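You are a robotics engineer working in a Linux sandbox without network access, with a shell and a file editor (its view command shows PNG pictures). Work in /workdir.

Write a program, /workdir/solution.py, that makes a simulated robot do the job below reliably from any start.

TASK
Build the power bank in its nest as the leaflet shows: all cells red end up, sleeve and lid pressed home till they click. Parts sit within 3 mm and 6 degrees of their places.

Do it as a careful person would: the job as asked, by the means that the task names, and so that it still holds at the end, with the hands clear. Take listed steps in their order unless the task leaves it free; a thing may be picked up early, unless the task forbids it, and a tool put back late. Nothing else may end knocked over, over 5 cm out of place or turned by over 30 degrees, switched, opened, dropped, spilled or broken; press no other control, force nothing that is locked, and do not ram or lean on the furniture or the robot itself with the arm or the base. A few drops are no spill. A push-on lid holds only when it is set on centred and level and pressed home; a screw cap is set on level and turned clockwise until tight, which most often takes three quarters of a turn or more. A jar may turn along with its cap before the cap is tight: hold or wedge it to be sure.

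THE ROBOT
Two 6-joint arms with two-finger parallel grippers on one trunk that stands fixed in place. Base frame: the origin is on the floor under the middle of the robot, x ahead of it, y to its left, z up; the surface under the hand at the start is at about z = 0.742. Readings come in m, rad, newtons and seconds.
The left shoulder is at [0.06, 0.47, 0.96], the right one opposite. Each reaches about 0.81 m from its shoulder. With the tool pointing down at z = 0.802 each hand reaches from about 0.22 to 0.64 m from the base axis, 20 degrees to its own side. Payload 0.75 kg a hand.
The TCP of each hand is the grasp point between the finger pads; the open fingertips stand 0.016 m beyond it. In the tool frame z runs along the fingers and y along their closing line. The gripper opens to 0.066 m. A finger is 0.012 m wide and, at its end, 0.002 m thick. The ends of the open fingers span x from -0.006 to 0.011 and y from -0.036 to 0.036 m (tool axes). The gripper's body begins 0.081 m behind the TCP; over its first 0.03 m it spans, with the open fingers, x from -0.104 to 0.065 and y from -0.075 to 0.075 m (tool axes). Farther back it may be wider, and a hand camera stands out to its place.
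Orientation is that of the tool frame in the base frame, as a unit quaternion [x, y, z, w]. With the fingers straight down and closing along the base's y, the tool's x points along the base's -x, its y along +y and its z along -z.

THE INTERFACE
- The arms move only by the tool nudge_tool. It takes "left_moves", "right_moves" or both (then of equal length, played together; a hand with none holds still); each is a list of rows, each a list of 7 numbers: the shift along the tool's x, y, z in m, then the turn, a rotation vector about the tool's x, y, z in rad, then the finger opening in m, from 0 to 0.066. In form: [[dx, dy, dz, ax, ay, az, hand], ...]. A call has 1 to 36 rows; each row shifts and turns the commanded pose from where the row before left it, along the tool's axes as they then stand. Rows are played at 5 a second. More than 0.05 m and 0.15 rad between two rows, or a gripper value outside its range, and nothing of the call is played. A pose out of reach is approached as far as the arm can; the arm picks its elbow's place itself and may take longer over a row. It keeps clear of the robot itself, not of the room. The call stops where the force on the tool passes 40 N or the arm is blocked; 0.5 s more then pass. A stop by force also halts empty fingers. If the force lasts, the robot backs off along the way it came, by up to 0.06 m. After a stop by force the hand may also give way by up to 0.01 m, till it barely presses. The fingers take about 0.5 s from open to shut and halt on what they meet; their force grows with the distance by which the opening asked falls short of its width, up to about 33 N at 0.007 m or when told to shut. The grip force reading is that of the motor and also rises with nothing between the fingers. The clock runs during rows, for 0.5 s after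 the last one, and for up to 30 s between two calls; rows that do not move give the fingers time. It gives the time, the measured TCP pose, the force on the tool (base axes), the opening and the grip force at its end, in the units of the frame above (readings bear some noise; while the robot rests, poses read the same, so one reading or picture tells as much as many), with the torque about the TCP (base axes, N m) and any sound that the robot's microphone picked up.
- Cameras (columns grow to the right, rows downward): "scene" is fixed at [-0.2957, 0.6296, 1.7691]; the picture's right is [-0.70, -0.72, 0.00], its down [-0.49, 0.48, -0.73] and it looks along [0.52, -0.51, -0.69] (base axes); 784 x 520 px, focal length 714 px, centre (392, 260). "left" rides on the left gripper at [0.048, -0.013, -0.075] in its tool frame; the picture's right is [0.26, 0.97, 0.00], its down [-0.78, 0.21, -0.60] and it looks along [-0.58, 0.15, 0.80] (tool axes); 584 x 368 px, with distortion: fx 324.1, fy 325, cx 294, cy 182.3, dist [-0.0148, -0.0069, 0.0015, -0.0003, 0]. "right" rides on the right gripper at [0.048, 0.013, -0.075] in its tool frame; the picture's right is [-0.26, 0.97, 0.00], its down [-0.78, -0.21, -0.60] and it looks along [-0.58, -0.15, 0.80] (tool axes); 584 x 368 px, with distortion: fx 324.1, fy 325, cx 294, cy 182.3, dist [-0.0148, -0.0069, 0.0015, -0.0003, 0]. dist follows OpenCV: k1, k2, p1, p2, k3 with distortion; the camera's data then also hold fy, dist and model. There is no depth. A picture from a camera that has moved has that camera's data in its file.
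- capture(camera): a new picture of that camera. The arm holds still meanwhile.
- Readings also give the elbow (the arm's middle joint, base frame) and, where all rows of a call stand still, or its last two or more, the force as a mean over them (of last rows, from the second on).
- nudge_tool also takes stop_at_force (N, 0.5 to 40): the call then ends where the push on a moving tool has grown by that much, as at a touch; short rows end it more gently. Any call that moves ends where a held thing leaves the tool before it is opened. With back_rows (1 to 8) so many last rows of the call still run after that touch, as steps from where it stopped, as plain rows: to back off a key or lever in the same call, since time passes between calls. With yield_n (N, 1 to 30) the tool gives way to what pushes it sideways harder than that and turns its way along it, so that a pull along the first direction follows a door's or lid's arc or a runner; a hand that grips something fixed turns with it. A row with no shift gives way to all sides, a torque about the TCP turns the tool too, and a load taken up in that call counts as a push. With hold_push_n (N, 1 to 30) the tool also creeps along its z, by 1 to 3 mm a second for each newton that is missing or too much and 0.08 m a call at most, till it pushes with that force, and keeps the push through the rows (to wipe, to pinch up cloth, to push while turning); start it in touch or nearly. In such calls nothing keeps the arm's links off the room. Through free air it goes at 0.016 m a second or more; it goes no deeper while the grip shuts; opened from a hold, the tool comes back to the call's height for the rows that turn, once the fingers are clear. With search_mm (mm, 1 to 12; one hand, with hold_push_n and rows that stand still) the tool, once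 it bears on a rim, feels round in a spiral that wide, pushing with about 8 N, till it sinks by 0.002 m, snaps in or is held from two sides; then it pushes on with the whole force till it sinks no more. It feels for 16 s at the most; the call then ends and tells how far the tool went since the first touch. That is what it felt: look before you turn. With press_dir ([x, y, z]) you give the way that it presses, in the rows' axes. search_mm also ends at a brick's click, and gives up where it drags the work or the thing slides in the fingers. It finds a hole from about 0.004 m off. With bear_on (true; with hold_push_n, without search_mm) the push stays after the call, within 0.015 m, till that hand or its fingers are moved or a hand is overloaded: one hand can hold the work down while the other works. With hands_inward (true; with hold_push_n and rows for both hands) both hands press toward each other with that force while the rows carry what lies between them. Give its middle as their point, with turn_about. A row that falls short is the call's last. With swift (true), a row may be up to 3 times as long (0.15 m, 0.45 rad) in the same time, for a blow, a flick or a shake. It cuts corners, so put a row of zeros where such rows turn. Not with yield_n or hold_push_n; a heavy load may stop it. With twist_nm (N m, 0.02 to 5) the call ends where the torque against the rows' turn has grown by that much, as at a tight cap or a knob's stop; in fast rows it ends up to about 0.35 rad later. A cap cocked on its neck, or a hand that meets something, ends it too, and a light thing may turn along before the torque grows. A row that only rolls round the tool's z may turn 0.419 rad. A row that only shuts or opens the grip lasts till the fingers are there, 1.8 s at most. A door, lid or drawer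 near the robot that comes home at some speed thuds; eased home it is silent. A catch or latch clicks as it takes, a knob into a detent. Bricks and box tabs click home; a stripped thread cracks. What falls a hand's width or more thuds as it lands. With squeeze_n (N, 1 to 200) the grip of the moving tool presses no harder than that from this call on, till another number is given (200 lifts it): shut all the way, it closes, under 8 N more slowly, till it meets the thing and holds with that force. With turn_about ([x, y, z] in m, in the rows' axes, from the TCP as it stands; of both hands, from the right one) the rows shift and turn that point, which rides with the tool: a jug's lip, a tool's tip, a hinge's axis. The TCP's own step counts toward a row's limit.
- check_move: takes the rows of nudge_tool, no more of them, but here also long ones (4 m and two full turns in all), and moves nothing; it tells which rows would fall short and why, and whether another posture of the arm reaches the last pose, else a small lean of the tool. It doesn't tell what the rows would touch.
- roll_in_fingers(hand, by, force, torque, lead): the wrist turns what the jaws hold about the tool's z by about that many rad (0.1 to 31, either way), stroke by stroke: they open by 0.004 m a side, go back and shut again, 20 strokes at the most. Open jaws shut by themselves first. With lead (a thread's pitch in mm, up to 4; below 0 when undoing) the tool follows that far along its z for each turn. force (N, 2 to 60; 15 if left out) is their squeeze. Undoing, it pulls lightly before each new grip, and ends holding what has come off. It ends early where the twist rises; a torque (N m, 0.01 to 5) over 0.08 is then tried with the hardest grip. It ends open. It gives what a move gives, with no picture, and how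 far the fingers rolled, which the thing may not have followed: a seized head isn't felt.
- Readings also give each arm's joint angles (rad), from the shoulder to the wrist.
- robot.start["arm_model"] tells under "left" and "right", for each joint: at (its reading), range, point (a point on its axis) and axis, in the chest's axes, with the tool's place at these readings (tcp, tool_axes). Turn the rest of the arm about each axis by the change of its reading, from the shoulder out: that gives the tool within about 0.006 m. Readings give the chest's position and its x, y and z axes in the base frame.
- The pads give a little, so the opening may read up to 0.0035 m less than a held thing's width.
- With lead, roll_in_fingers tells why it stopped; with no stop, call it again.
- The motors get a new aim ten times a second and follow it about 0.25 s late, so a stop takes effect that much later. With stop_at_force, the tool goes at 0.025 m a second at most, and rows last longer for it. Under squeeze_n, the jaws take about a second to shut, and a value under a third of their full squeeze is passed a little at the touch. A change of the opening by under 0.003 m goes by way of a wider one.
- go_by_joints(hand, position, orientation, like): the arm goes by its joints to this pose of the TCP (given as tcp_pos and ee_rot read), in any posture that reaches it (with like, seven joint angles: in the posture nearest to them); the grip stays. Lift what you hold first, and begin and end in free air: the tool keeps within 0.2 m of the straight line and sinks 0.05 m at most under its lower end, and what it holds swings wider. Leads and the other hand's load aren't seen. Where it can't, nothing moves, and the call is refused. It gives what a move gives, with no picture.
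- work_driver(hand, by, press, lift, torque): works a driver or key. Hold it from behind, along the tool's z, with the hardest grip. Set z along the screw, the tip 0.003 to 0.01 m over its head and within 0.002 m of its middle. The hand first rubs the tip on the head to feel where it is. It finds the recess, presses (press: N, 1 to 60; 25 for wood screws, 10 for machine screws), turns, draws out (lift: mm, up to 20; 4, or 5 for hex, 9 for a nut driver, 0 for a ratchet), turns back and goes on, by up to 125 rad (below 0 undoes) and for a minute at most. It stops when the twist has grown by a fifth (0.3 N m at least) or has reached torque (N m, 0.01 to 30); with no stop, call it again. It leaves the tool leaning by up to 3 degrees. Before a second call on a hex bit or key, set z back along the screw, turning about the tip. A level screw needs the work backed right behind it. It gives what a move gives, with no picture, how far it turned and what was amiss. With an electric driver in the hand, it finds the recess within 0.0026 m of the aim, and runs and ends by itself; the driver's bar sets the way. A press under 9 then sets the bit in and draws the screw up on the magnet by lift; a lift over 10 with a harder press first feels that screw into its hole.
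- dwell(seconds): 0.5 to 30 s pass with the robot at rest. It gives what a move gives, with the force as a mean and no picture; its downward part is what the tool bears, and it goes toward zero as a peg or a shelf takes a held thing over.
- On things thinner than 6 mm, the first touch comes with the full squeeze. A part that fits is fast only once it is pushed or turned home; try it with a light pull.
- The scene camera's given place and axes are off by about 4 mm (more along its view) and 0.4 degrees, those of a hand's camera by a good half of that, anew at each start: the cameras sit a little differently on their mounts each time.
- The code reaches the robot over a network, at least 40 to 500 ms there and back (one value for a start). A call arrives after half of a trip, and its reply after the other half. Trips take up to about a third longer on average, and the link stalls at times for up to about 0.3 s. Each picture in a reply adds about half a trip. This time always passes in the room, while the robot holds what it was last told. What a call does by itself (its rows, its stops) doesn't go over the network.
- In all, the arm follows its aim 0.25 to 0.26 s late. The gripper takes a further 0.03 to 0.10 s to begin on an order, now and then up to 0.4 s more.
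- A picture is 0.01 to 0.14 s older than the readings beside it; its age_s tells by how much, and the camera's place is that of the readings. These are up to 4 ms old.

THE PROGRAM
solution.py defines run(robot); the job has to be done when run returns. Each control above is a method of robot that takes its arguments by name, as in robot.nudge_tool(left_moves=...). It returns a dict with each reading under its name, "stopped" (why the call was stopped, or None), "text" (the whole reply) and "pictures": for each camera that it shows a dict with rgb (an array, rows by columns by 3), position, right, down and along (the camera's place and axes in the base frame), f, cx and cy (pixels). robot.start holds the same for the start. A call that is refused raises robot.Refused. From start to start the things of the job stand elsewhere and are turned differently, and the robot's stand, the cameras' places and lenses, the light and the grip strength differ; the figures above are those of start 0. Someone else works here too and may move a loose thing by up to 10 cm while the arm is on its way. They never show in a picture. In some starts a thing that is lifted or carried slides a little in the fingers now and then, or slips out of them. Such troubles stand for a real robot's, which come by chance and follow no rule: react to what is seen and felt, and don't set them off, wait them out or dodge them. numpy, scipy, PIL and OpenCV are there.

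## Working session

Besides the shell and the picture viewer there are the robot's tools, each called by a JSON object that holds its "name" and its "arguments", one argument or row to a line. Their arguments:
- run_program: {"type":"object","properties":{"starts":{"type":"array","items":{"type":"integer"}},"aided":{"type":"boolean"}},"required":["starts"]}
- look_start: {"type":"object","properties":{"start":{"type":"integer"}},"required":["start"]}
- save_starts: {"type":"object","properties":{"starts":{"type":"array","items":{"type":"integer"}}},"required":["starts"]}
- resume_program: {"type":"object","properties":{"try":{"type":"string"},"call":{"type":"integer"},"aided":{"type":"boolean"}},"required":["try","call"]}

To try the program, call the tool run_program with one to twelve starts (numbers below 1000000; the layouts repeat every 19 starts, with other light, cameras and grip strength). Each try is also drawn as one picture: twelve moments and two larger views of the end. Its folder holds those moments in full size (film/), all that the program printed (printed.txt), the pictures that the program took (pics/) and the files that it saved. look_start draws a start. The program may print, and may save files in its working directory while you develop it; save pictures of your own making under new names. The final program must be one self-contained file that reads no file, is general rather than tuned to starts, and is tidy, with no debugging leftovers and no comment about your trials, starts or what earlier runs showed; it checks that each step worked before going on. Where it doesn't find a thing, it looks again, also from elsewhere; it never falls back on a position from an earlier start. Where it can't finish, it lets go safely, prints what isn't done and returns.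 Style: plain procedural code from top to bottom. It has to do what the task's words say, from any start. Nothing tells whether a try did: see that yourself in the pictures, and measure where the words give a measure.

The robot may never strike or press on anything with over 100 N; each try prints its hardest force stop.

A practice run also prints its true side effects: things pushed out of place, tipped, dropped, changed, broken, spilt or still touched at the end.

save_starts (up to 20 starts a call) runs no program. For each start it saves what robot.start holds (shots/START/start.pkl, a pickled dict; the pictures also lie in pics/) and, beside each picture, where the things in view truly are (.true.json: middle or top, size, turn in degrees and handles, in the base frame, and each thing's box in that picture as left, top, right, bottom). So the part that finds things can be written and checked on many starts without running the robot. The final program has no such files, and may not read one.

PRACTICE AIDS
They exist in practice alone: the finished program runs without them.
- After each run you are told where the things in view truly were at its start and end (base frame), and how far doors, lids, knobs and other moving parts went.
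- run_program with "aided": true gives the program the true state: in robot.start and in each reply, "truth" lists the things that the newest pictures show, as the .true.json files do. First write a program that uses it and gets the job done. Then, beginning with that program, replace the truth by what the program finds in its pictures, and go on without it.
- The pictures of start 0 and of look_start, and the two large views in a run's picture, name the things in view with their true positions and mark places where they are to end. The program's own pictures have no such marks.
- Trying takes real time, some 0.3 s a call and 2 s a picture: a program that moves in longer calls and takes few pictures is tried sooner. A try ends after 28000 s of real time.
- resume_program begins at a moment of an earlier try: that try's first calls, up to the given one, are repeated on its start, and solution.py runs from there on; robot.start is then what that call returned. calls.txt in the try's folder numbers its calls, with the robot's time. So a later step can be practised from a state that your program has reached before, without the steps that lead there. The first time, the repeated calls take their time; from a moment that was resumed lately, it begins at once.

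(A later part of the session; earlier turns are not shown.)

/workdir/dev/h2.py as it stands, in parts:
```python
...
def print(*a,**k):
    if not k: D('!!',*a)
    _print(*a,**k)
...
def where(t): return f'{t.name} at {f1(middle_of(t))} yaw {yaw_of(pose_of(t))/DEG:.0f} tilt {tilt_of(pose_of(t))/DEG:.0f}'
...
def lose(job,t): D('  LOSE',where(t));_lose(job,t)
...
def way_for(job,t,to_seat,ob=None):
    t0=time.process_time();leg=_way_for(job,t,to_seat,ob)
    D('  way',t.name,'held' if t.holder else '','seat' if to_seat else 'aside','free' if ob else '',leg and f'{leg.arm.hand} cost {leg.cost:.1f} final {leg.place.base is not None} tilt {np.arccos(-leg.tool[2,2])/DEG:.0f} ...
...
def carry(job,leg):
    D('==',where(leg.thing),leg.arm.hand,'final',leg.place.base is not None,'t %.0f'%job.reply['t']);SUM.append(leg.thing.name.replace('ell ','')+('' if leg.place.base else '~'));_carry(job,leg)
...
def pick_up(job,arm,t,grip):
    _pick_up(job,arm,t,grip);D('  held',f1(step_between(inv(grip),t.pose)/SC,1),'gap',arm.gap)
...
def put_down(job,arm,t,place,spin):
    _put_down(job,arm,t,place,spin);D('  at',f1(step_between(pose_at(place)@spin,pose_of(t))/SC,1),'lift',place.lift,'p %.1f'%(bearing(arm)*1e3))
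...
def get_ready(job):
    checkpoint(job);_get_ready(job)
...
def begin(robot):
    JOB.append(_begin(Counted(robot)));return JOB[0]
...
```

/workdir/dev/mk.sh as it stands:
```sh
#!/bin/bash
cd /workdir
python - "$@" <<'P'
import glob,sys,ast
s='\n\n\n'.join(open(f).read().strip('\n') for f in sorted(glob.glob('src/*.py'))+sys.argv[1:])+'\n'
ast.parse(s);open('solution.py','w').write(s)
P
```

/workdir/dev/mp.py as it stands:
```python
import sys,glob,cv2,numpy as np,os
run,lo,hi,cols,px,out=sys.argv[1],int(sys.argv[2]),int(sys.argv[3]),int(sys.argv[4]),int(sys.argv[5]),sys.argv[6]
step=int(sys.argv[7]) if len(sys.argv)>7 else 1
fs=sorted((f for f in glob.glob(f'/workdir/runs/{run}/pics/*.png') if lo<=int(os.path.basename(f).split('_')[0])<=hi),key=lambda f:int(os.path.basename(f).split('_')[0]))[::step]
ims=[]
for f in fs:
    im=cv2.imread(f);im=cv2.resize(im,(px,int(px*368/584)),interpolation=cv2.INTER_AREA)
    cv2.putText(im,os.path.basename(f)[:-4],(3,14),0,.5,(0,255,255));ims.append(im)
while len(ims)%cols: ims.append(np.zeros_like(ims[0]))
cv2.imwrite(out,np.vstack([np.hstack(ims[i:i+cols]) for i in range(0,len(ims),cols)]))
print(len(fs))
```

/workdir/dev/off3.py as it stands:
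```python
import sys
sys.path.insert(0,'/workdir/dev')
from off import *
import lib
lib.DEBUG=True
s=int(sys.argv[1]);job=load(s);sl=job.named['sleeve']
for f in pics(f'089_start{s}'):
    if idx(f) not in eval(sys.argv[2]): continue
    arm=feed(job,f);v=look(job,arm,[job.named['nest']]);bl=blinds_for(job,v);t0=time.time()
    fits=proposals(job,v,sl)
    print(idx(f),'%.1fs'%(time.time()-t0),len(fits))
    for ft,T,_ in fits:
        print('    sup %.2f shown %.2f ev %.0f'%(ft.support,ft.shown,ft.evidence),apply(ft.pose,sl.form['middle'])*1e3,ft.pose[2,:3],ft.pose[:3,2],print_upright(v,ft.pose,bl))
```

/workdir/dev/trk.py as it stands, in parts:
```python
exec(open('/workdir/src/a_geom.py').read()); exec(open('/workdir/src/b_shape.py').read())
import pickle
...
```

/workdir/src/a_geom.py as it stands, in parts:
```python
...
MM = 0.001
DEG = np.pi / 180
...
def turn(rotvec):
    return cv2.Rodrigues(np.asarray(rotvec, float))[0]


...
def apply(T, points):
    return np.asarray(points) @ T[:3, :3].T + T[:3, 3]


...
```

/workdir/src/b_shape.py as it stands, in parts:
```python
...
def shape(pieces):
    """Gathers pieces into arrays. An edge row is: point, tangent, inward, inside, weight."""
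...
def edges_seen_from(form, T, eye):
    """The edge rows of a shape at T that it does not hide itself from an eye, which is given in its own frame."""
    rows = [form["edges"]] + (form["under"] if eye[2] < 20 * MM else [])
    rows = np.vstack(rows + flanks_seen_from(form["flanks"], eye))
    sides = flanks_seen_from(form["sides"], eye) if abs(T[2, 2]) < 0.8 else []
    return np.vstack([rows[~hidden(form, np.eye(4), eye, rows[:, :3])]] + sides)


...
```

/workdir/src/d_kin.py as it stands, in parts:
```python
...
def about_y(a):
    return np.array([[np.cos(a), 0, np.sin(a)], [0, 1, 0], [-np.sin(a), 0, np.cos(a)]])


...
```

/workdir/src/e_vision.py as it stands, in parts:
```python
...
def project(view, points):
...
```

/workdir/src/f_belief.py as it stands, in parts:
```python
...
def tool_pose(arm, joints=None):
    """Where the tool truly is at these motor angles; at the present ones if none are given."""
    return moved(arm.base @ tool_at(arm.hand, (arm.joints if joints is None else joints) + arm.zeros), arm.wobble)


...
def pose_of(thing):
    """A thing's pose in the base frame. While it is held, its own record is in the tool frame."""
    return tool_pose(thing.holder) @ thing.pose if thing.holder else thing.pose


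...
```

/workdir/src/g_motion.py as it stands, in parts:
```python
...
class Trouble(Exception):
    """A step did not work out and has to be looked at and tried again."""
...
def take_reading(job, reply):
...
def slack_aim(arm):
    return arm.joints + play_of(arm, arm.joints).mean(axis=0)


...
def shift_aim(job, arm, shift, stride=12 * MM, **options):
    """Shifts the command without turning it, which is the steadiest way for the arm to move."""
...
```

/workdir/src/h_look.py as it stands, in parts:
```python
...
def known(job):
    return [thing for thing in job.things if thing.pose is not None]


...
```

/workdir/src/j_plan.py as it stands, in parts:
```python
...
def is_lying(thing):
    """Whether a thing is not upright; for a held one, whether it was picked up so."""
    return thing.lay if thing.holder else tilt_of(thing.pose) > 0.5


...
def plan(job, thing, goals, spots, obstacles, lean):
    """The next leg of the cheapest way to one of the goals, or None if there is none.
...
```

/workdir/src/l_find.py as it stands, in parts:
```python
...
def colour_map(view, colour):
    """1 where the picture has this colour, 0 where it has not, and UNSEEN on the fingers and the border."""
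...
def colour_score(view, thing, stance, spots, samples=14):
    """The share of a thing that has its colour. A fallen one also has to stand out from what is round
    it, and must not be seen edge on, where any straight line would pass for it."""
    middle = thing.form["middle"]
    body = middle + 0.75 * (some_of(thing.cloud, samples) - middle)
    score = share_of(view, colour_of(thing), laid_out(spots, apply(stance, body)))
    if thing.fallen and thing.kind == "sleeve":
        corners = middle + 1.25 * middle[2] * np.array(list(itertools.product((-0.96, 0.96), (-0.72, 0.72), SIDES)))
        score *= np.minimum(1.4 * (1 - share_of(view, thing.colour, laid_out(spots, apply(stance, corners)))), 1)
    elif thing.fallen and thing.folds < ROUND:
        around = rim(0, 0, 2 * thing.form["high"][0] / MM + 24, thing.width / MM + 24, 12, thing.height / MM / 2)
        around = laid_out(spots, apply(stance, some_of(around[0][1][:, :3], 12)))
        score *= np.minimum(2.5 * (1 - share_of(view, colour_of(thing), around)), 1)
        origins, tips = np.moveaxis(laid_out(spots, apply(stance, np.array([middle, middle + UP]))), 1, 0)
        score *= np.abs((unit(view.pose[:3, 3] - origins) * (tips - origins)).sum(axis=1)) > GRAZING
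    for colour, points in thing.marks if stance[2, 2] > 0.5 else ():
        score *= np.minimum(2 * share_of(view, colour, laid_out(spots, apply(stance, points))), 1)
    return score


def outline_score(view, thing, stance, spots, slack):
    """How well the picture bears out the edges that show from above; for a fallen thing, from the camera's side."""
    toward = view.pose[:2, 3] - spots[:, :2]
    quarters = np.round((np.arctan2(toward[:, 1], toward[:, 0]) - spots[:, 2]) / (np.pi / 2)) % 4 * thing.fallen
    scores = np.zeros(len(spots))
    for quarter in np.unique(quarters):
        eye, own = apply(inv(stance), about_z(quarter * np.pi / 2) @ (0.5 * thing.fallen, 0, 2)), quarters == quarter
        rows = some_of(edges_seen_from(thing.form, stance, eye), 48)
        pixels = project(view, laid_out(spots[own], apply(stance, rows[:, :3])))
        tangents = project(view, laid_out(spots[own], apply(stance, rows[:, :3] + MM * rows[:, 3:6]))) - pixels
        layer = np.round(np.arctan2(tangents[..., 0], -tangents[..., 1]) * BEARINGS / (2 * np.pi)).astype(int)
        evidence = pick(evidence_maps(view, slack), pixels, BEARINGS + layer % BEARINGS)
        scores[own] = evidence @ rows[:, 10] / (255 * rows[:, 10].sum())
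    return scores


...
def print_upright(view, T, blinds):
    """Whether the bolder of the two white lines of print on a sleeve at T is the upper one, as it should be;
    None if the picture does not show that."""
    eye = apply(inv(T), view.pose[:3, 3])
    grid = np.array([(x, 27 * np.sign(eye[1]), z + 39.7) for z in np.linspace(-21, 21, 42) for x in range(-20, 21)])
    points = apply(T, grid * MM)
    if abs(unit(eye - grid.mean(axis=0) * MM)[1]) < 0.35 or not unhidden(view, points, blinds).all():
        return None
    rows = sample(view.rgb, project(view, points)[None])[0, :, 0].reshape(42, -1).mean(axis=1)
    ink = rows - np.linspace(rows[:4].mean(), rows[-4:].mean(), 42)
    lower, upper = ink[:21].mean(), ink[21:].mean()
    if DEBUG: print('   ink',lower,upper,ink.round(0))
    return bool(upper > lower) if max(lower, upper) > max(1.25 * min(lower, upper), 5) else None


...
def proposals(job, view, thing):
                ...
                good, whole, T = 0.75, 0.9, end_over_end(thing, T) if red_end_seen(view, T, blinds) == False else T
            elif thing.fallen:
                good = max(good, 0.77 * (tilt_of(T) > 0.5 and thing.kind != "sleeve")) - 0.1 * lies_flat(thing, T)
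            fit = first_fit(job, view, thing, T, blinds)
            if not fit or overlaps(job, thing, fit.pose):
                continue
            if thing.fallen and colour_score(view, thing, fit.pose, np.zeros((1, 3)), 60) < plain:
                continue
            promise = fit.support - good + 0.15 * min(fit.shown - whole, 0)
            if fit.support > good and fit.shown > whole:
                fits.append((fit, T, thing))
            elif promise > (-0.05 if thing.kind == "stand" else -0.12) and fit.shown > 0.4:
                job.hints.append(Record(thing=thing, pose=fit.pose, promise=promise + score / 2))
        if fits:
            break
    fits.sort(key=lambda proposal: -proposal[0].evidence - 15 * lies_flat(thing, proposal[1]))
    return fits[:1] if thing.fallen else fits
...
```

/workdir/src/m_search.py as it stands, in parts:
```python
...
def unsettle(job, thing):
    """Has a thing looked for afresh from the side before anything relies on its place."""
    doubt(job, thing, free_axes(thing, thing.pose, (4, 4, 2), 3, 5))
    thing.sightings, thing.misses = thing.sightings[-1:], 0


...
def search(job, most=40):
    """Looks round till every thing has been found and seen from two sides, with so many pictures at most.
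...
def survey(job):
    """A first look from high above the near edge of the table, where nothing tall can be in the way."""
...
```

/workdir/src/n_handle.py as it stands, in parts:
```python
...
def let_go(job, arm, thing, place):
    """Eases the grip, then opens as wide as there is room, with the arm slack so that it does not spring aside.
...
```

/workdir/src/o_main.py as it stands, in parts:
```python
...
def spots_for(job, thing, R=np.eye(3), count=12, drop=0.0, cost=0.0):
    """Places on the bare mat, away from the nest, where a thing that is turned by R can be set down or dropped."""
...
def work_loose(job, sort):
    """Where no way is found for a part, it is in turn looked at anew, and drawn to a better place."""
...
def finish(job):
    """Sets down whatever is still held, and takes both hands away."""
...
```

```bash
cd /workdir; for s in 171 172; do echo == $s; grep -n -i "setback\|not done" runs/089_start$s/printed.txt | head -8; grep -n -i "left the\|leaves\|slip\|thud" runs/089_start$s/calls.txt | head; done; sed -n 680,697p runs/089_start171/calls.txt | cut -c1-220; ls dev/*.py; cat src/h_look.py
```

```text
== 171
1:Setback: the right arm did not get there (stopped in row 7 (right hand): the held thing left the tool; the commanded pose is now the measured one).
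2:Setback: no way is found to take the sleeve to its place.
3:Setback: no way is found to take the sleeve to its place.
4:Setback: no way is found to take the sleeve to its place.
5:Setback: no way is found to take the sleeve to its place.
6:Setback: no way is found to take the sleeve to its place.
7:Setback: no way is found to take the sleeve to its place.
8:Not done: sleeve, lid.
== 172
1:Setback: the right arm did not get there (stopped in row 8 (right hand): the held thing left the tool; the commanded pose is now the measured one).
2:Setback: no way is found to take the sleeve to its place.
3:Setback: no way is found to take the sleeve to its place.
4:Setback: no way is found to take the sleeve to its place.
5:Setback: no way is found to take the sleeve to its place.
6:Setback: no way is found to take the sleeve to its place.
7:Setback: no way is found to take the sleeve to its place.
8:Not done: sleeve, lid.
680 1209.7 s nudge_tool
681 1210.8 s go_by_joints
682 1211.3 s capture
683 1215.8 s nudge_tool
684 1217.0 s go_by_joints
685 1217.4 s capture
686 1222.0 s nudge_tool
687 1223.1 s go_by_joints
688 1223.6 s capture
689 1230.8 s nudge_tool
690 1231.9 s go_by_joints
691 1232.4 s capture
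692 1240.4 s nudge_tool
693 1241.5 s go_by_joints
694 1242.0 s capture
695 1247.7 s nudge_tool
696 1248.8 s go_by_joints
697 1249.3 s capture
dev/an10.py
dev/an11.py
dev/an12.py
dev/an13.py
dev/an14.py
dev/an15.py
dev/an16.py
dev/an5.py
dev/an6.py
dev/an8.py
dev/an9.py
dev/base.py
dev/bench.py
dev/ck.py
dev/ckl.py
dev/col.py
dev/col2.py
dev/cu.py
dev/cz.py
dev/dt.py
dev/dt2.py
dev/dt3.py
dev/dt4.py
dev/dt5.py
dev/dt6.py
dev/dt7.py
dev/dt8.py
dev/dt9.py
dev/e1.py
dev/e10.py
dev/e11.py
dev/e12.py
dev/e2.py
dev/e3.py
dev/e4.py
dev/e5.py
dev/e6.py
dev/e7.py
dev/e8.py
dev/e9.py
dev/ed.py
dev/fitfinger.py
dev/fitmodels.py
dev/fu.py
dev/gam.py
dev/grip.py
dev/h1.py
dev/h2.py
dev/hook.py
dev/jl.py
dev/joint.py
dev/kin.py
dev/last3.py
dev/leads.py
dev/leaf.py
dev/lib.py
dev/maps.py
dev/mc.py
dev/mont.py
dev/mp.py
dev/nests.py
dev/off.py
dev/off2.py
dev/off3.py
dev/refit.py
dev/refit2.py
dev/refit3.py
dev/refit4.py
dev/rest1.py
dev/show.py
dev/spec.py
dev/state.py
dev/state46.py
dev/state48.py
dev/state52.py
dev/sv.py
dev/t129.py
dev/t_ekf.py
dev/trk.py
dev/truth0.py
dev/truths.py
dev/x1.py
dev/x10.py
dev/x11.py
dev/x2.py
dev/x3.py
dev/x4.py
dev/x5.py
dev/x6.py
dev/x7.py
dev/x8.py
dev/x9.py
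# ----------------------------------------------------------------------------
# Looking: every picture keeps the things in it, and the arm's errors, up to date.
# ----------------------------------------------------------------------------

def known(job):
    return [thing for thing in job.things if thing.pose is not None]


def middle_of(thing):
    return apply(pose_of(thing), thing.form["middle"])


def blinds_for(job, view, thing=None):
    """What may hide a thing in this view: the fingers and all other things."""
    jaws = (view.jaws, view.pose @ inv(view.arm.mount), MM)
    return [jaws] + [(other.form, pose_of(other), 0.3 * MM) for other in known(job) if other is not thing]


def take_view(job, arm):
    view = view_of(job.robot.capture(camera=arm.hand)["pictures"][arm.hand])
    set_joints(job, arm, joints_near(arm.hand, arm.joints, view.stated @ inv(arm.stated_mount), 1e-4))
    view.arm, view.joints, view.pose, view.fits = arm, arm.joints, tool_pose(arm) @ arm.mount, {}
    view.jaws = jaws_shape(round(arm.gap / MM))
    return view


def track(job, view, thing, blinds, leeway=0):
    """Fits a thing where it is expected. A fit that counts goes into the filter."""
    rows = errors_in_view(job, view.arm, thing)
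    spread = 2 * rows @ job.spread @ rows.T + spread_of(0.3, 0.2)
    fit = locate(view, thing.form, pose_of(thing), spread, blinds)
    if fit:
        vague = np.trace(spread[:3, :3]) > (12 * MM) ** 2
        support, shown = (thing.good, 0.6) if vague else (thing.fair, 0.15)
        fit.counts = fit.support + leeway > support and fit.shown > shown
        if fit.counts:
            absorb(job, view, thing, fit)
    return fit


def look(job, arm, things):
    view = take_view(job, arm)
    for thing in things:
        if thing.pose is not None:
            view.fits[thing.name] = track(job, view, thing, blinds_for(job, view, thing))
    return view


def confirmed(view, thing):
    fit = view.fits.get(thing.name)
    return bool(fit) and fit.counts
```

```bash
cd /workdir; python - <<'E'
def sub(f,a,b):
    s=open(f).read(); assert s.count(a)==1,(f,a,s.count(a)); open(f,'w').write(s.replace(a,b))
sub('src/b_shape.py','abs(T[2, 2]) < 0.8 else','abs(T[2, 2]) < 0.95 else')
sub('src/l_find.py',"    if DEBUG: print('   ink',lower,upper,ink.round(0))\n","")
sub('src/l_find.py','''def outline_score(view''','''def spill(view, thing, T):
    """How much of the band round a convex thing's outline has its colour too, which tells of a wrong fit."""
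    inside = np.zeros(view.rgb.shape[:2], "u1")
    cv2.fillConvexPoly(inside, cv2.convexHull(project(view, apply(T, thing.form["corners"])).astype("i4")), 1)
    band = cv2.dilate(inside, np.ones((11, 11))) > cv2.dilate(inside, np.ones((5, 5)))
    return (colour_map(view, thing.colour)[band] == 1).sum() / max(band.sum(), 1)


def outline_score(view''')
sub('src/l_find.py','''            promise = fit.support - good''','''            if thing.fallen and thing.kind == "sleeve":
                trust = 1 - spill(view, thing, fit.pose)
                fit.support, fit.evidence = fit.support * trust, fit.evidence * trust ** 3
            promise = fit.support - good''')
E
sed -i 's/print_upright(v,ft.pose,bl))/print_upright(v,ft.pose,bl),"spill %.2f"%spill(v,sl,ft.pose))/' dev/off3.py
cat > dev/topple.py <<'E'
def _run(robot):
    job=begin(robot);survey(job);search(job);sl=job.named['sleeve']
    broad=BROAD(job)
    R=turn((47*DEG,0,0)) if broad else about_y(56*DEG)
    for k in range(3):
        try:
            get_ready(job)
            if not sl.holder:
                search(job,8)
                leg=plan(job,sl,spots_for(job,sl,R,10,3*MM),[],known(job),np.eye(4))
                if not leg: print('no topple');return
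                pick_up(job,leg.arm,sl,leg.grip)
            put_down(job,leg.arm,sl,leg.place,leg.spin);let_go(job,leg.arm,sl,leg.place);break
        except Trouble as t: print('topple',t)
    sl.fallen=True;lose(job,sl);n0=job.robot.n;print('toppled',broad,n0)
    stuck=0
    for _ in range(10):
        leg=None
        try:
            get_ready(job);search(job,8 if sl.pose is not None else 30)
            if sl.pose is None: print('not found');continue
            print(job.robot.n,where(sl),'ends',sl.ends_seen,'y',pose_of(sl)[2,1].round(2))
            if not is_lying(sl) and not sl.holder: break
            leg=way_for(job,sl,False)
            if not leg:
                work_loose(job,'sleeve');raise Trouble('no way')
            carry(job,leg)
        except Trouble as t:
            print('Setback',t);job.setbacks+=1
            if sl.pose is not None and not sl.holder: unsettle(job,sl)
    finish(job)
BROAD=lambda job:int(abs(job.robot.start['left_tcp_pos'][0])*1e4)%3>0
E
(python dev/off3.py 171 "[695,704,747,753]" > /tmp/a.txt 2>&1 & python dev/off3.py 172 "[778,791,869,833]" > /tmp/b.txt 2>&1; wait); cat /tmp/a.txt /tmp/b.txt; dev/mk.sh dev/h2.py dev/topple.py
```

```text
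695 6.9s 1
    sup 0.84 shown 0.94 ev 229 [ 412.51 -439.76  786.02] [-0.94 -0.34  0.  ] [-0.98 -0.21  0.  ] False spill 0.00
704 6.2s 1
    sup 0.80 shown 1.00 ev 217 [ 412.35 -440.73  785.03] [-0.95  0.31  0.  ] [0.98 0.2  0.  ] True spill 0.00
747 7.6s 1
    sup 0.83 shown 0.93 ev 225 [ 412.05 -439.84  786.17] [ 0.94 -0.34  0.  ] [0.98 0.21 0.  ] True spill 0.00
753 7.7s 1
    sup 0.69 shown 1.00 ev 130 [ 412.31 -439.16  785.97] [-0.95 -0.32 -0.01] [-0.98 -0.21 -0.01] None spill 0.00
778 7.8s 1
    sup 0.65 shown 1.00 ev 69 [ 443.56 -326.38  805.39] [0.1  0.74 0.66] [0.38 0.65 0.66] None spill 0.00
791 7.7s 0
833 6.7s 1
    sup 0.67 shown 0.87 ev 95 [ 443.58 -305.96  793.44] [ 0.62  0.78 -0.02] [ 0.86 -0.52 -0.02] True spill 0.00
869 6.7s 1
    sup 0.79 shown 1.00 ev 220 [ 444.15 -305.52  791.23] [-0.56 -0.83 -0.  ] [ 0.86 -0.51 -0.  ] True spill 0.00
```

{"name": "run_program", "arguments": {
  "starts": [1,2,3]
}}

```text
start 1: the program ran to its end; ended at 236 s after 131 calls; force stops 0; side effects: none; picture: runs/091_start1/film.png
truly, at the start (base frame, m): bottom cap middle [0.261, 0.011, 0.749], turned 180.0 degrees; green contact board middle [0.414, -0.25, 0.756], turned -92.0 degrees; cell cage middle [0.312, 0.334, 0.782], turned -61.0 degrees; cell middle [0.264, 0.267, 0.774], turned -21.0 degrees; cell middle [0.484, 0.142, 0.772], turned 141.0 degrees; cell middle [0.323, 0.164, 0.774], turned -68.0 degrees; cell middle [0.34, 0.118, 0.774], turned 87.0 degrees; cell middle [0.275, 0.073, 0.774], turned 78.0 degrees; cell middle [0.272, -0.057, 0.774], turned -4.0 degrees; blue contact board middle [0.411, -0.35, 0.759], turned -92.0 degrees; red control board middle [0.408, -0.45, 0.76], turned -92.0 degrees; sleeve middle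 [0.301, -0.356, 0.781], turned -163.0 degrees; port lid middle [0.278, -0.115, 0.749], turned 175.0 degrees; leaflet middle [0.572, -0.155, 0.873], turned -90.0 degrees; board rest middle [0.411, -0.35, 0.748], turned -92.0 degrees; cell stand middle [0.415, 0.145, 0.753], turned -90.0 degrees
truly, at the end (base frame, m): bottom cap middle [0.261, 0.011, 0.749], turned 180.0 degrees; green contact board middle [0.414, -0.25, 0.756], turned -92.0 degrees; cell cage middle [0.312, 0.334, 0.782], turned -61.0 degrees; cell middle [0.264, 0.267, 0.774], turned -21.0 degrees; cell middle [0.484, 0.142, 0.772], turned 141.0 degrees; cell middle [0.323, 0.164, 0.774], turned -68.0 degrees; cell middle [0.34, 0.118, 0.774], turned 87.0 degrees; cell middle [0.275, 0.073, 0.774], turned 78.0 degrees; cell middle [0.272, -0.057, 0.774], turned -4.0 degrees; blue contact board middle [0.411, -0.35, 0.759], turned -92.0 degrees; red control board middle [0.408, -0.45, 0.76], turned -92.0 degrees; sleeve middle [0.291, -0.486, 0.781], turned 179.0 degrees; port lid middle [0.278, -0.115, 0.749], turned 175.0 degrees; board rest middle [0.411, -0.35, 0.748], turned -92.0 degrees; charger middle [0.243, -0.775, 0.753], turned -90.0 degrees; cell stand middle [0.415, 0.145, 0.753], turned -90.0 degrees
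toppled True 124
130 sleeve at 287.4 -487.1 781.2 yaw -1 tilt 0 ends 1 y -0.01
 | calls 131 views 34 cpu 53 MB 288

start 2: the program ran to its end; ended at 207 s after 131 calls; force stops 0; side effects: none; picture: runs/091_start2/film.png
truly, at the start (base frame, m): bottom cap middle [0.326, -0.039, 0.749], turned 22.0 degrees; green contact board middle [0.465, -0.22, 0.756], turned -90.0 degrees; cell cage middle [0.445, 0.407, 0.782], turned 91.0 degrees; cell middle [0.379, 0.336, 0.774], turned 134.0 degrees; cell middle [0.561, 0.253, 0.772], turned 169.0 degrees; cell middle [0.465, 0.215, 0.779], turned -10.0 degrees; cell middle [0.516, 0.182, 0.774], turned 95.0 degrees; cell middle [0.353, 0.045, 0.774], turned 109.0 degrees; cell middle [0.362, -0.142, 0.774], turned -126.0 degrees; blue contact board middle [0.465, -0.32, 0.759], turned -90.0 degrees; red control board middle [0.465, -0.42, 0.76], turned -90.0 degrees; power button middle [0.353, -0.194, 0.748], turned 164.0 degrees; sleeve middle [0.334, -0.413, 0.781], turned -106.0 degrees; port lid middle [0.352, -0.306, 0.749], turned 157.0 degrees; cell stand middle [0.465, 0.195, 0.753], turned -90.0 degrees; board rest middle [0.465, -0.32, 0.748], turned -90.0 degrees
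truly, at the end (base frame, m): bottom cap middle [0.326, -0.039, 0.749], turned 22.0 degrees; green contact board middle [0.465, -0.22, 0.756], turned -90.0 degrees; cell cage middle [0.445, 0.407, 0.782], turned 91.0 degrees; cell middle [0.379, 0.336, 0.774], turned 134.0 degrees; cell middle [0.561, 0.253, 0.772], turned 169.0 degrees; cell middle [0.465, 0.215, 0.779], turned -10.0 degrees; cell middle [0.516, 0.182, 0.774], turned 95.0 degrees; cell middle [0.353, 0.045, 0.774], turned 109.0 degrees; blue contact board middle [0.465, -0.32, 0.759], turned -90.0 degrees; red control board middle [0.465, -0.42, 0.76], turned -90.0 degrees; power button middle [0.353, -0.194, 0.748], turned 164.0 degrees; sleeve middle [0.363, 0.244, 0.781], turned 90.0 degrees; port lid middle [0.352, -0.306, 0.749], turned 157.0 degrees; board rest middle [0.465, -0.32, 0.748], turned -90.0 degrees; charger middle [0.293, -0.725, 0.753], turned -90.0 degrees; cable box middle [0.39, -0.725, 0.749], turned -92.0 degrees
toppled False 83
90 sleeve at 369.0 136.0 779.5 yaw 155 tilt 90 ends 1 y -0.01
Setback the sleeve does not stand where it was put
130 sleeve at 368.8 244.9 782.2 yaw 90 tilt 0 ends 1 y -0.01
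sleeve~ | calls 131 views 29 cpu 48 MB 281

start 3: the program ran to its end; ended at 304 s after 162 calls; force stops 0; side effects: none; picture: runs/091_start3/film.png
truly, at the start (base frame, m): bottom cap middle [0.389, 0.126, 0.749], turned -121.0 degrees; green contact board middle [0.514, -0.225, 0.756], turned -94.0 degrees; cell cage middle [0.385, 0.392, 0.782], turned -170.0 degrees; cell middle [0.603, 0.346, 0.749], turned -93.0 degrees; cell middle [0.447, 0.31, 0.774], turned -27.0 degrees; cell middle [0.611, 0.234, 0.749], turned 93.0 degrees; cell middle [0.519, 0.161, 0.779], turned 30.0 degrees; cell middle [0.543, 0.017, 0.756], turned -103.0 degrees; cell middle [0.503, -0.039, 0.781], turned 166.0 degrees; blue contact board middle [0.508, -0.325, 0.759], turned -94.0 degrees; power button middle [0.435, -0.264, 0.748], turned -80.0 degrees; sleeve middle [0.38, -0.367, 0.781], turned -52.0 degrees; port lid middle [0.375, -0.034, 0.749], turned -89.0 degrees; cell stand middle [0.519, 0.181, 0.753], turned -90.0 degrees; board rest middle [0.508, -0.325, 0.748], turned -94.0 degrees; leaflet middle [0.668, -0.026, 0.873], turned -91.0 degrees
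truly, at the end (base frame, m): green contact board middle [0.514, -0.225, 0.756], turned -94.0 degrees; cell cage middle [0.385, 0.392, 0.782], turned -170.0 degrees; cell middle [0.603, 0.346, 0.749], turned -93.0 degrees; cell middle [0.447, 0.31, 0.774], turned -27.0 degrees; cell middle [0.611, 0.234, 0.749], turned 93.0 degrees; cell middle [0.519, 0.161, 0.779], turned 30.0 degrees; cell middle [0.543, 0.017, 0.756], turned -103.0 degrees; cell middle [0.503, -0.039, 0.781], turned 166.0 degrees; blue contact board middle [0.508, -0.325, 0.759], turned -94.0 degrees; red control board middle [0.502, -0.425, 0.76], turned -94.0 degrees; power button middle [0.435, -0.264, 0.748], turned -80.0 degrees; sleeve middle [0.397, -0.4, 0.781], turned -90.0 degrees; board rest middle [0.508, -0.325, 0.748], turned -94.0 degrees; charger middle [0.343, -0.725, 0.753], turned -90.0 degrees; boxed phone middle [0.22, -0.725, 0.75], turned -88.0 degrees; cable box middle [0.44, -0.725, 0.749], turned -92.0 degrees
toppled False 119
125 sleeve at 379.3 -200.1 779.6 yaw 145 tilt 90 ends 1 y 0.01
161 sleeve at 399.8 -402.8 782.9 yaw 89 tilt 0 ends 1 y -0.0
sleeve~ | calls 162 views 37 cpu 58 MB 287
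```

```bash
cd /workdir; grep -v "^\[[0-9]*\]       " runs/091_start2/dbg.txt | awk -F'[][]' '$2>=80' | cut -c1-230 | tail -32; python dev/mp.py runs/091_start2 84 131 4 400 v/m.png >/dev/null 2>&1 || python dev/mp.py 091_start2 84 131 4 400 v/m.png
python - <<'E'
s=open('/workdir/dev/topple.py').read()
s=s.replace("let_go(job,leg.arm,sl,leg.place);break","""
            global rise
            r0=rise
            def back(job,arm,h):
                shift_aim(job,arm,-tool_pose(arm)[:3,2]*70*MM);r0(job,arm,h)
            rise=back
            try: let_go(job,leg.arm,sl,leg.place)
            finally: rise=r0
            break""").replace("leg.spin);\n","leg.spin)\n")
s=s.replace("BROAD=lambda job:int(abs(job.robot.start['left_tcp_pos'][0])*1e4)%3>0","BROAD=lambda job:True")
open('/workdir/dev/topple.py','w').write(s)
E
dev/mk.sh dev/h2.py dev/topple.py
```

```text
[83]   LOSE sleeve at 368.3 168.9 795.5 yaw 90 tilt 56
[83] !! toppled False 83
[86]   face 370.0 170.0 747.0 None left
[87]   look20l: nest 0.83/1.0/0.5 stand 0.99/0.9/0.6 green 0.94/0.9/0.7 blue 0.80/0.3/1.9 cell 5 0.99/0.3/1.0 cell 6 0.76/0.5/0.6
[87]   FOUND sleeve at 369.4 134.9 779.9 yaw 153 tilt 90
[89]   face 369.4 134.9 779.9 sleeve left
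[90]   look21l: stand 0.99/0.6/0.6 cage 0.94/0.3/0.8 sleeve 0.78/1.0/1.2 cap 0.77/0.5/0.2 cell 1 0.80/0.6/0.7 cell 3 0.72/0.4/0.5 cell 4 0.79/0.9/0.7 cell 5 0.84/0.2/0.8 cell 6 0.80/0.7/0.4
[90] !! 90 sleeve at 369.0 136.0 779.5 yaw 155 tilt 90 ends 1 y -0.01
[90]   way sleeve  aside  left cost 4.4 final False tilt 60 camup False tip -27.5 0.0 39.7 lift 0 to 370.0 250.0 742.0 t 0.8
[90] == sleeve at 369.0 136.0 779.5 yaw 155 tilt 90 left final False t 153
[93]   look22l: nest 0.98/0.4/0.3 stand 0.99/0.4/0.3 sleeve 0.88/1.0/3.6 cap 0.76/0.6/0.2 cell 3 0.86/0.5/0.4 cell 4 0.81/0.9/0.5 cell 5 0.86/0.2/0.3 cell 6 0.90/1.0/0.1
[96]   look23l: nest 0.99/0.2/0.6 stand 0.99/0.3/0.8 sleeve 0.95/0.8/3.4 cap 0.76/0.4/0.8 cell 3? 0.83/0.1/0.9 cell 4 0.87/0.4/0.9 cell 6 0.89/1.0/0.7
[105]   look24l: 
[105]     load 0.72/0.8 True
[105]   held 0.5 0.2 -2.8 -0.2 -1.1 0.3 gap 0.0533
[105]   way sleeve held aside  left cost 2.9 final False tilt 59 camup False tip -24.0 0.1 39.3 lift 0 to 370.0 250.0 742.0 t 0.7
[108]   look25l: 
[108]   SWUNG -5.1 0.0 1.5 0.1 -9.0 -0.2
[108]     load 0.88/0.7 True
[111]   look26l: 
[111]   SWUNG -8.9 0.0 1.0 -0.0 -9.3 0.0
[111]     load 0.75/1.0 True
[119]   at -1.4 -1.7 6.0 10.1 0.2 -0.3 lift 0.0 p 12.0
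[126]   look27l: stand? 0.99/0.1/0.1 cage 0.83/0.4/0.2 sleeve? 0.37/0.9/0.0
[126] !! Setback the sleeve does not stand where it was put
[129]   face 368.7 241.4 781.1 sleeve left
[130]   look28l: stand 0.94/0.2/0.8 cage 0.83/0.9/0.5 sleeve 0.83/1.0/3.5 cell 1 0.80/0.7/0.6 cell 3 0.87/0.7/1.0 cell 5 0.84/0.2/0.6
[130] !! 130 sleeve at 368.8 244.9 782.2 yaw 90 tilt 0 ends 1 y -0.01
[131] !! sleeve~ | calls 131 views 29 cpu 48 MB 281
9
```

View /workdir/v/m.png

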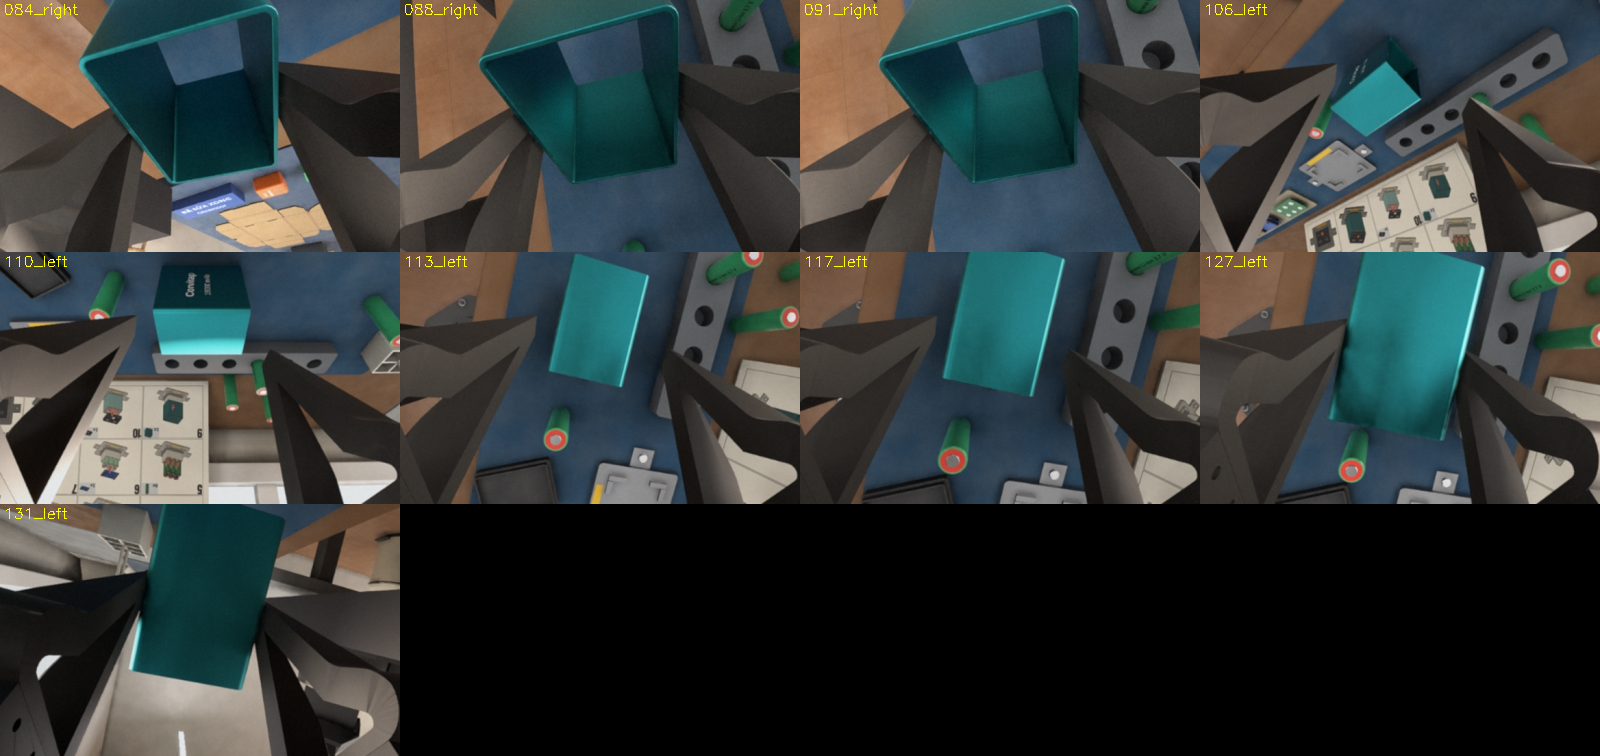

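{"name": "run_program", "arguments": {
  "starts": [1,4,5,6]
}}

```text
start 1: the program ran to its end; ended at 237 s after 149 calls; force stops 0; side effects: none; picture: runs/092_start1/film.png
truly, at the start (base frame, m): bottom cap middle [0.261, 0.011, 0.749], turned 180.0 degrees; green contact board middle [0.414, -0.25, 0.756], turned -92.0 degrees; cell cage middle [0.312, 0.334, 0.782], turned -61.0 degrees; cell middle [0.264, 0.267, 0.774], turned -21.0 degrees; cell middle [0.484, 0.142, 0.772], turned 141.0 degrees; cell middle [0.323, 0.164, 0.774], turned -68.0 degrees; cell middle [0.34, 0.118, 0.774], turned 87.0 degrees; cell middle [0.275, 0.073, 0.774], turned 78.0 degrees; cell middle [0.272, -0.057, 0.774], turned -4.0 degrees; blue contact board middle [0.411, -0.35, 0.759], turned -92.0 degrees; red control board middle [0.408, -0.45, 0.76], turned -92.0 degrees; sleeve middle [0.301, -0.356, 0.781], turned -163.0 degrees; port lid middle [0.278, -0.115, 0.749], turned 175.0 degrees; leaflet middle [0.572, -0.155, 0.873], turned -90.0 degrees; board rest middle [0.411, -0.35, 0.748], turned -92.0 degrees; cell stand middle [0.415, 0.145, 0.753], turned -90.0 degrees
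truly, at the end (base frame, m): bottom cap middle [0.261, 0.011, 0.749], turned 180.0 degrees; green contact board middle [0.414, -0.25, 0.756], turned -92.0 degrees; cell cage middle [0.312, 0.334, 0.782], turned -61.0 degrees; cell middle [0.264, 0.267, 0.774], turned -21.0 degrees; cell middle [0.484, 0.142, 0.772], turned 141.0 degrees; cell middle [0.323, 0.164, 0.774], turned -68.0 degrees; cell middle [0.34, 0.118, 0.774], turned 87.0 degrees; cell middle [0.275, 0.073, 0.774], turned 78.0 degrees; cell middle [0.272, -0.057, 0.774], turned -4.0 degrees; blue contact board middle [0.411, -0.35, 0.759], turned -92.0 degrees; red control board middle [0.408, -0.45, 0.76], turned -92.0 degrees; power button middle [0.227, -0.184, 0.747], turned 146.0 degrees; sleeve middle [0.3, -0.409, 0.781], turned 90.0 degrees; port lid middle [0.278, -0.115, 0.749], turned 175.0 degrees; board rest middle [0.411, -0.35, 0.748], turned -92.0 degrees; charger middle [0.243, -0.775, 0.753], turned -90.0 degrees
toppled True 97
103 sleeve at 279.6 -331.1 768.8 yaw 1 tilt 90 ends 2 y 1.0
148 sleeve at 297.4 -410.3 781.6 yaw -90 tilt 0 ends 2 y -0.01
sleeve~ | calls 149 views 32 cpu 51 MB 289

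start 4: the program ran to its end; ended at 198 s after 96 calls; force stops 0; side effects: none; picture: runs/092_start4/film.png
truly, at the start (base frame, m): bottom cap middle [0.348, 0.08, 0.749], turned -175.0 degrees; green contact board middle [0.46, -0.214, 0.756], turned -87.0 degrees; cell cage middle [0.352, 0.297, 0.782], turned -160.0 degrees; cell middle [0.605, 0.341, 0.772], turned -56.0 degrees; cell middle [0.465, 0.305, 0.779], turned -50.0 degrees; cell middle [0.282, 0.234, 0.774], turned 79.0 degrees; cell middle [0.392, 0.187, 0.774], turned -22.0 degrees; cell middle [0.283, 0.153, 0.774], turned 177.0 degrees; cell middle [0.302, -0.025, 0.774], turned -118.0 degrees; blue contact board middle [0.466, -0.314, 0.759], turned -87.0 degrees; red control board middle [0.472, -0.413, 0.76], turned -87.0 degrees; power button middle [0.317, -0.395, 0.748], turned -179.0 degrees; sleeve middle [0.34, -0.288, 0.781], turned 173.0 degrees; port lid middle [0.341, -0.14, 0.749], turned 29.0 degrees; cell stand middle [0.465, 0.245, 0.753], turned -90.0 degrees; board rest middle [0.466, -0.314, 0.748], turned -87.0 degrees
truly, at the end (base frame, m): bottom cap middle [0.348, 0.08, 0.749], turned -175.0 degrees; green contact board middle [0.46, -0.214, 0.756], turned -87.0 degrees; cell cage middle [0.352, 0.297, 0.782], turned -160.0 degrees; cell middle [0.605, 0.341, 0.772], turned -56.0 degrees; cell middle [0.465, 0.305, 0.779], turned -50.0 degrees; cell middle [0.282, 0.234, 0.774], turned 79.0 degrees; cell middle [0.392, 0.187, 0.774], turned -22.0 degrees; cell middle [0.283, 0.153, 0.774], turned 177.0 degrees; cell middle [0.302, -0.025, 0.774], turned -118.0 degrees; blue contact board middle [0.466, -0.314, 0.759], turned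 -87.0 degrees; red control board middle [0.472, -0.413, 0.76], turned -87.0 degrees; power button middle [0.317, -0.395, 0.748], turned -179.0 degrees; sleeve middle [0.34, -0.288, 0.781], turned 173.0 degrees; port lid middle [0.341, -0.14, 0.749], turned 29.0 degrees; board rest middle [0.466, -0.314, 0.748], turned -87.0 degrees; charger middle [0.293, -0.675, 0.753], turned -90.0 degrees
no topple
 | calls 96 views 28 cpu 45 MB 286

start 5: the program ran to its end; ended at 129 s after 57 calls; force stops 0; side effects: none; picture: runs/092_start5/film.png
truly, at the start (base frame, m): bottom cap middle [0.307, 0.161, 0.749], turned 101.0 degrees; green contact board middle [0.361, -0.242, 0.756], turned -83.0 degrees; cell cage middle [0.245, 0.004, 0.782], turned -58.0 degrees; cell middle [0.296, 0.282, 0.774], turned 153.0 degrees; cell middle [0.302, 0.233, 0.774], turned -81.0 degrees; cell middle [0.509, 0.237, 0.772], turned 37.0 degrees; cell middle [0.415, 0.175, 0.779], turned 30.0 degrees; cell middle [0.319, 0.023, 0.774], turned -34.0 degrees; cell middle [0.305, -0.097, 0.774], turned 46.0 degrees; blue contact board middle [0.374, -0.342, 0.759], turned -83.0 degrees; red control board middle [0.388, -0.441, 0.76], turned -83.0 degrees; power button middle [0.298, -0.162, 0.748], turned 20.0 degrees; sleeve middle [0.57, -0.382, 0.779], turned 116.0 degrees; port lid middle [0.259, -0.426, 0.749], turned 12.0 degrees; cell stand middle [0.415, 0.195, 0.753], turned -90.0 degrees; leaflet middle [0.574, -0.05, 0.873], turned -90.0 degrees
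truly, at the end (base frame, m): bottom cap middle [0.307, 0.161, 0.749], turned 101.0 degrees; green contact board middle [0.361, -0.242, 0.756], turned -83.0 degrees; cell cage middle [0.245, 0.004, 0.782], turned -58.0 degrees; cell middle [0.296, 0.282, 0.774], turned 153.0 degrees; cell middle [0.302, 0.233, 0.774], turned -81.0 degrees; cell middle [0.509, 0.237, 0.772], turned 37.0 degrees; cell middle [0.415, 0.175, 0.779], turned 30.0 degrees; cell middle [0.319, 0.023, 0.774], turned -34.0 degrees; cell middle [0.305, -0.097, 0.774], turned 46.0 degrees; blue contact board middle [0.374, -0.342, 0.759], turned -83.0 degrees; red control board middle [0.388, -0.441, 0.76], turned -83.0 degrees; power button middle [0.298, -0.162, 0.748], turned 20.0 degrees; sleeve middle [0.57, -0.382, 0.779], turned 116.0 degrees; port lid middle [0.259, -0.426, 0.749], turned 12.0 degrees; cell stand middle [0.415, 0.195, 0.753], turned -90.0 degrees; board rest middle [0.374, -0.342, 0.748], turned -83.0 degrees
no topple
 | calls 57 views 16 cpu 36 MB 289

start 6: the program ran to its end; ended at 391 s after 278 calls; force stops 0; side effects: none; picture: runs/092_start6/film.png
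truly, at the start (base frame, m): bottom cap middle [0.381, 0.144, 0.749], turned -37.0 degrees; green contact board middle [0.464, -0.216, 0.756], turned -87.0 degrees; cell cage middle [0.37, 0.306, 0.782], turned 65.0 degrees; cell middle [0.297, 0.27, 0.774], turned -86.0 degrees; cell middle [0.633, 0.286, 0.772], turned 39.0 degrees; cell middle [0.465, 0.265, 0.779], turned -10.0 degrees; cell middle [0.465, 0.225, 0.779], turned 30.0 degrees; cell middle [0.465, 0.185, 0.779], turned 70.0 degrees; cell middle [0.325, 0.064, 0.774], turned -103.0 degrees; blue contact board middle [0.47, -0.316, 0.759], turned -87.0 degrees; red control board middle [0.476, -0.416, 0.76], turned -87.0 degrees; power button middle [0.357, -0.003, 0.748], turned 52.0 degrees; sleeve middle [0.321, -0.328, 0.781], turned -161.0 degrees; port lid middle [0.333, -0.127, 0.749], turned 110.0 degrees; cell stand middle [0.465, 0.245, 0.753], turned -90.0 degrees; leaflet middle [0.632, 0.0, 0.873], turned -90.0 degrees
truly, at the end (base frame, m): bottom cap middle [0.381, 0.144, 0.749], turned -37.0 degrees; green contact board middle [0.464, -0.216, 0.756], turned -87.0 degrees; cell cage middle [0.37, 0.306, 0.782], turned 65.0 degrees; cell middle [0.297, 0.27, 0.774], turned -86.0 degrees; cell middle [0.633, 0.286, 0.772], turned 39.0 degrees; cell middle [0.465, 0.265, 0.779], turned -10.0 degrees; cell middle [0.465, 0.225, 0.779], turned 30.0 degrees; cell middle [0.465, 0.185, 0.779], turned 70.0 degrees; cell middle [0.325, 0.064, 0.774], turned -103.0 degrees; blue contact board middle [0.47, -0.316, 0.759], turned -87.0 degrees; red control board middle [0.476, -0.416, 0.76], turned -87.0 degrees; power button middle [0.357, -0.003, 0.748], turned 52.0 degrees; sleeve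 middle [0.353, -0.236, 0.781], turned -177.0 degrees; port lid middle [0.333, -0.127, 0.749], turned 110.0 degrees; charger middle [0.293, -0.675, 0.753], turned -90.0 degrees; board rest middle [0.47, -0.316, 0.748], turned -87.0 degrees
toppled True 124
133 sleeve at 327.9 -252.1 768.6 yaw 87 tilt 90 ends 2 y -1.0
Setback the sleeve does not stand where it was put
181 sleeve at 360.1 -338.8 782.4 yaw -179 tilt 176 ends 2 y 0.07
226 sleeve at 362.7 -241.5 778.6 yaw 5 tilt 89 ends 2 y 0.0
Setback the sleeve is not where it was
235 sleeve at 359.7 -240.9 779.1 yaw -131 tilt 90 ends 2 y -0.01
277 sleeve at 356.8 -237.8 781.9 yaw 3 tilt 0 ends 2 y -0.0
sleeve~ sleeve~ sleeve~ sleeve~ | calls 278 views 57 cpu 68 MB 289
```

```bash
cd /workdir; cat > dev/mkres.py <<'E'
import sys,base64,zlib
s=sys.argv[1]
open('/workdir/dev/res.py','w').write(f'''STATE={base64.b85encode(zlib.compress(open(f"/workdir/dev/off{s}.pkl","rb").read())).decode()!r}
STATE_N=1000
_restore=restore
def restore(robot):
    job=_restore(robot);job.robot.n=700;take_reading(job,job.robot.dwell(seconds=0.5))
    for arm in job.arms.values(): arm.aim,arm.aim_known=slack_aim(arm),False
    return job
''')
E
python dev/mkres.py 171; dev/mk.sh dev/h2.py dev/res.py; tail -3 runs/089_start171/calls.txt; tail -3 runs/089_start172/calls.txt
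```

```text
1132 2322.9 s go_by_joints
1133 2323.3 s capture
1134 2330.8 s nudge_tool
1171 2407.2 s go_by_joints
1172 2407.6 s capture
1173 2415.5 s nudge_tool
```

{"name": "resume_program", "arguments": {
  "try": "089_start171",
  "call": 697
}}

```text
start 171: the program ran to its end; ended at 1938 s after 445 calls; force stops 0; side effects: none; picture: runs/093_start171/film.png
truly, at the start (base frame, m): bottom cap middle [0.288, -0.068, 0.749], turned 90.0 degrees; green contact board middle [0.411, -0.188, 0.756], turned -93.0 degrees; cell cage middle [0.322, 0.296, 0.782], turned 54.0 degrees; cell middle [0.484, 0.282, 0.772], turned -49.0 degrees; cell middle [0.415, 0.305, 0.779], turned -50.0 degrees; cell middle [0.415, 0.265, 0.779], turned -10.0 degrees; cell middle [0.415, 0.225, 0.779], turned 30.0 degrees; cell middle [0.315, 0.066, 0.774], turned 27.0 degrees; blue contact board middle [0.405, -0.288, 0.759], turned -93.0 degrees; red control board middle [0.399, -0.387, 0.76], turned -93.0 degrees; sleeve middle [0.297, -0.441, 0.781], turned -167.0 degrees; port lid middle [0.239, 0.064, 0.749], turned -74.0 degrees; board rest middle [0.405, -0.288, 0.748], turned -93.0 degrees; leaflet middle [0.57, -0.006, 0.873], turned -91.0 degrees; cell stand middle [0.415, 0.245, 0.753], turned -90.0 degrees
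truly, at the end (base frame, m): bottom cap middle [0.4, 0.0, 0.755], turned -90.0 degrees; red control board middle [0.4, 0.001, 0.836], turned -91.0 degrees; power button middle [0.388, 0.0, 0.84], turned 18.0 degrees; sleeve middle [0.4, 0.0, 0.795], turned -90.0 degrees; port lid middle [0.4, 0.0, 0.837], turned -90.0 degrees; board rest middle [0.405, -0.288, 0.748], turned -93.0 degrees; charger middle [0.243, -0.675, 0.753], turned -90.0 degrees; cable box middle [0.34, -0.675, 0.749], turned -92.0 degrees; cell stand middle [0.414, 0.246, 0.753], turned -90.0 degrees
Setback: the lid does not go into its place.
Setback: the lid does not show in the fingers.
Setback: the lid does not show in the fingers.
left []
sleeve~ sleeve <snap> [red -0.5 1.2] lid lid~ lid lid lid~ lid P <snap> | calls 1145 views 66 cpu 69 MB 197
```

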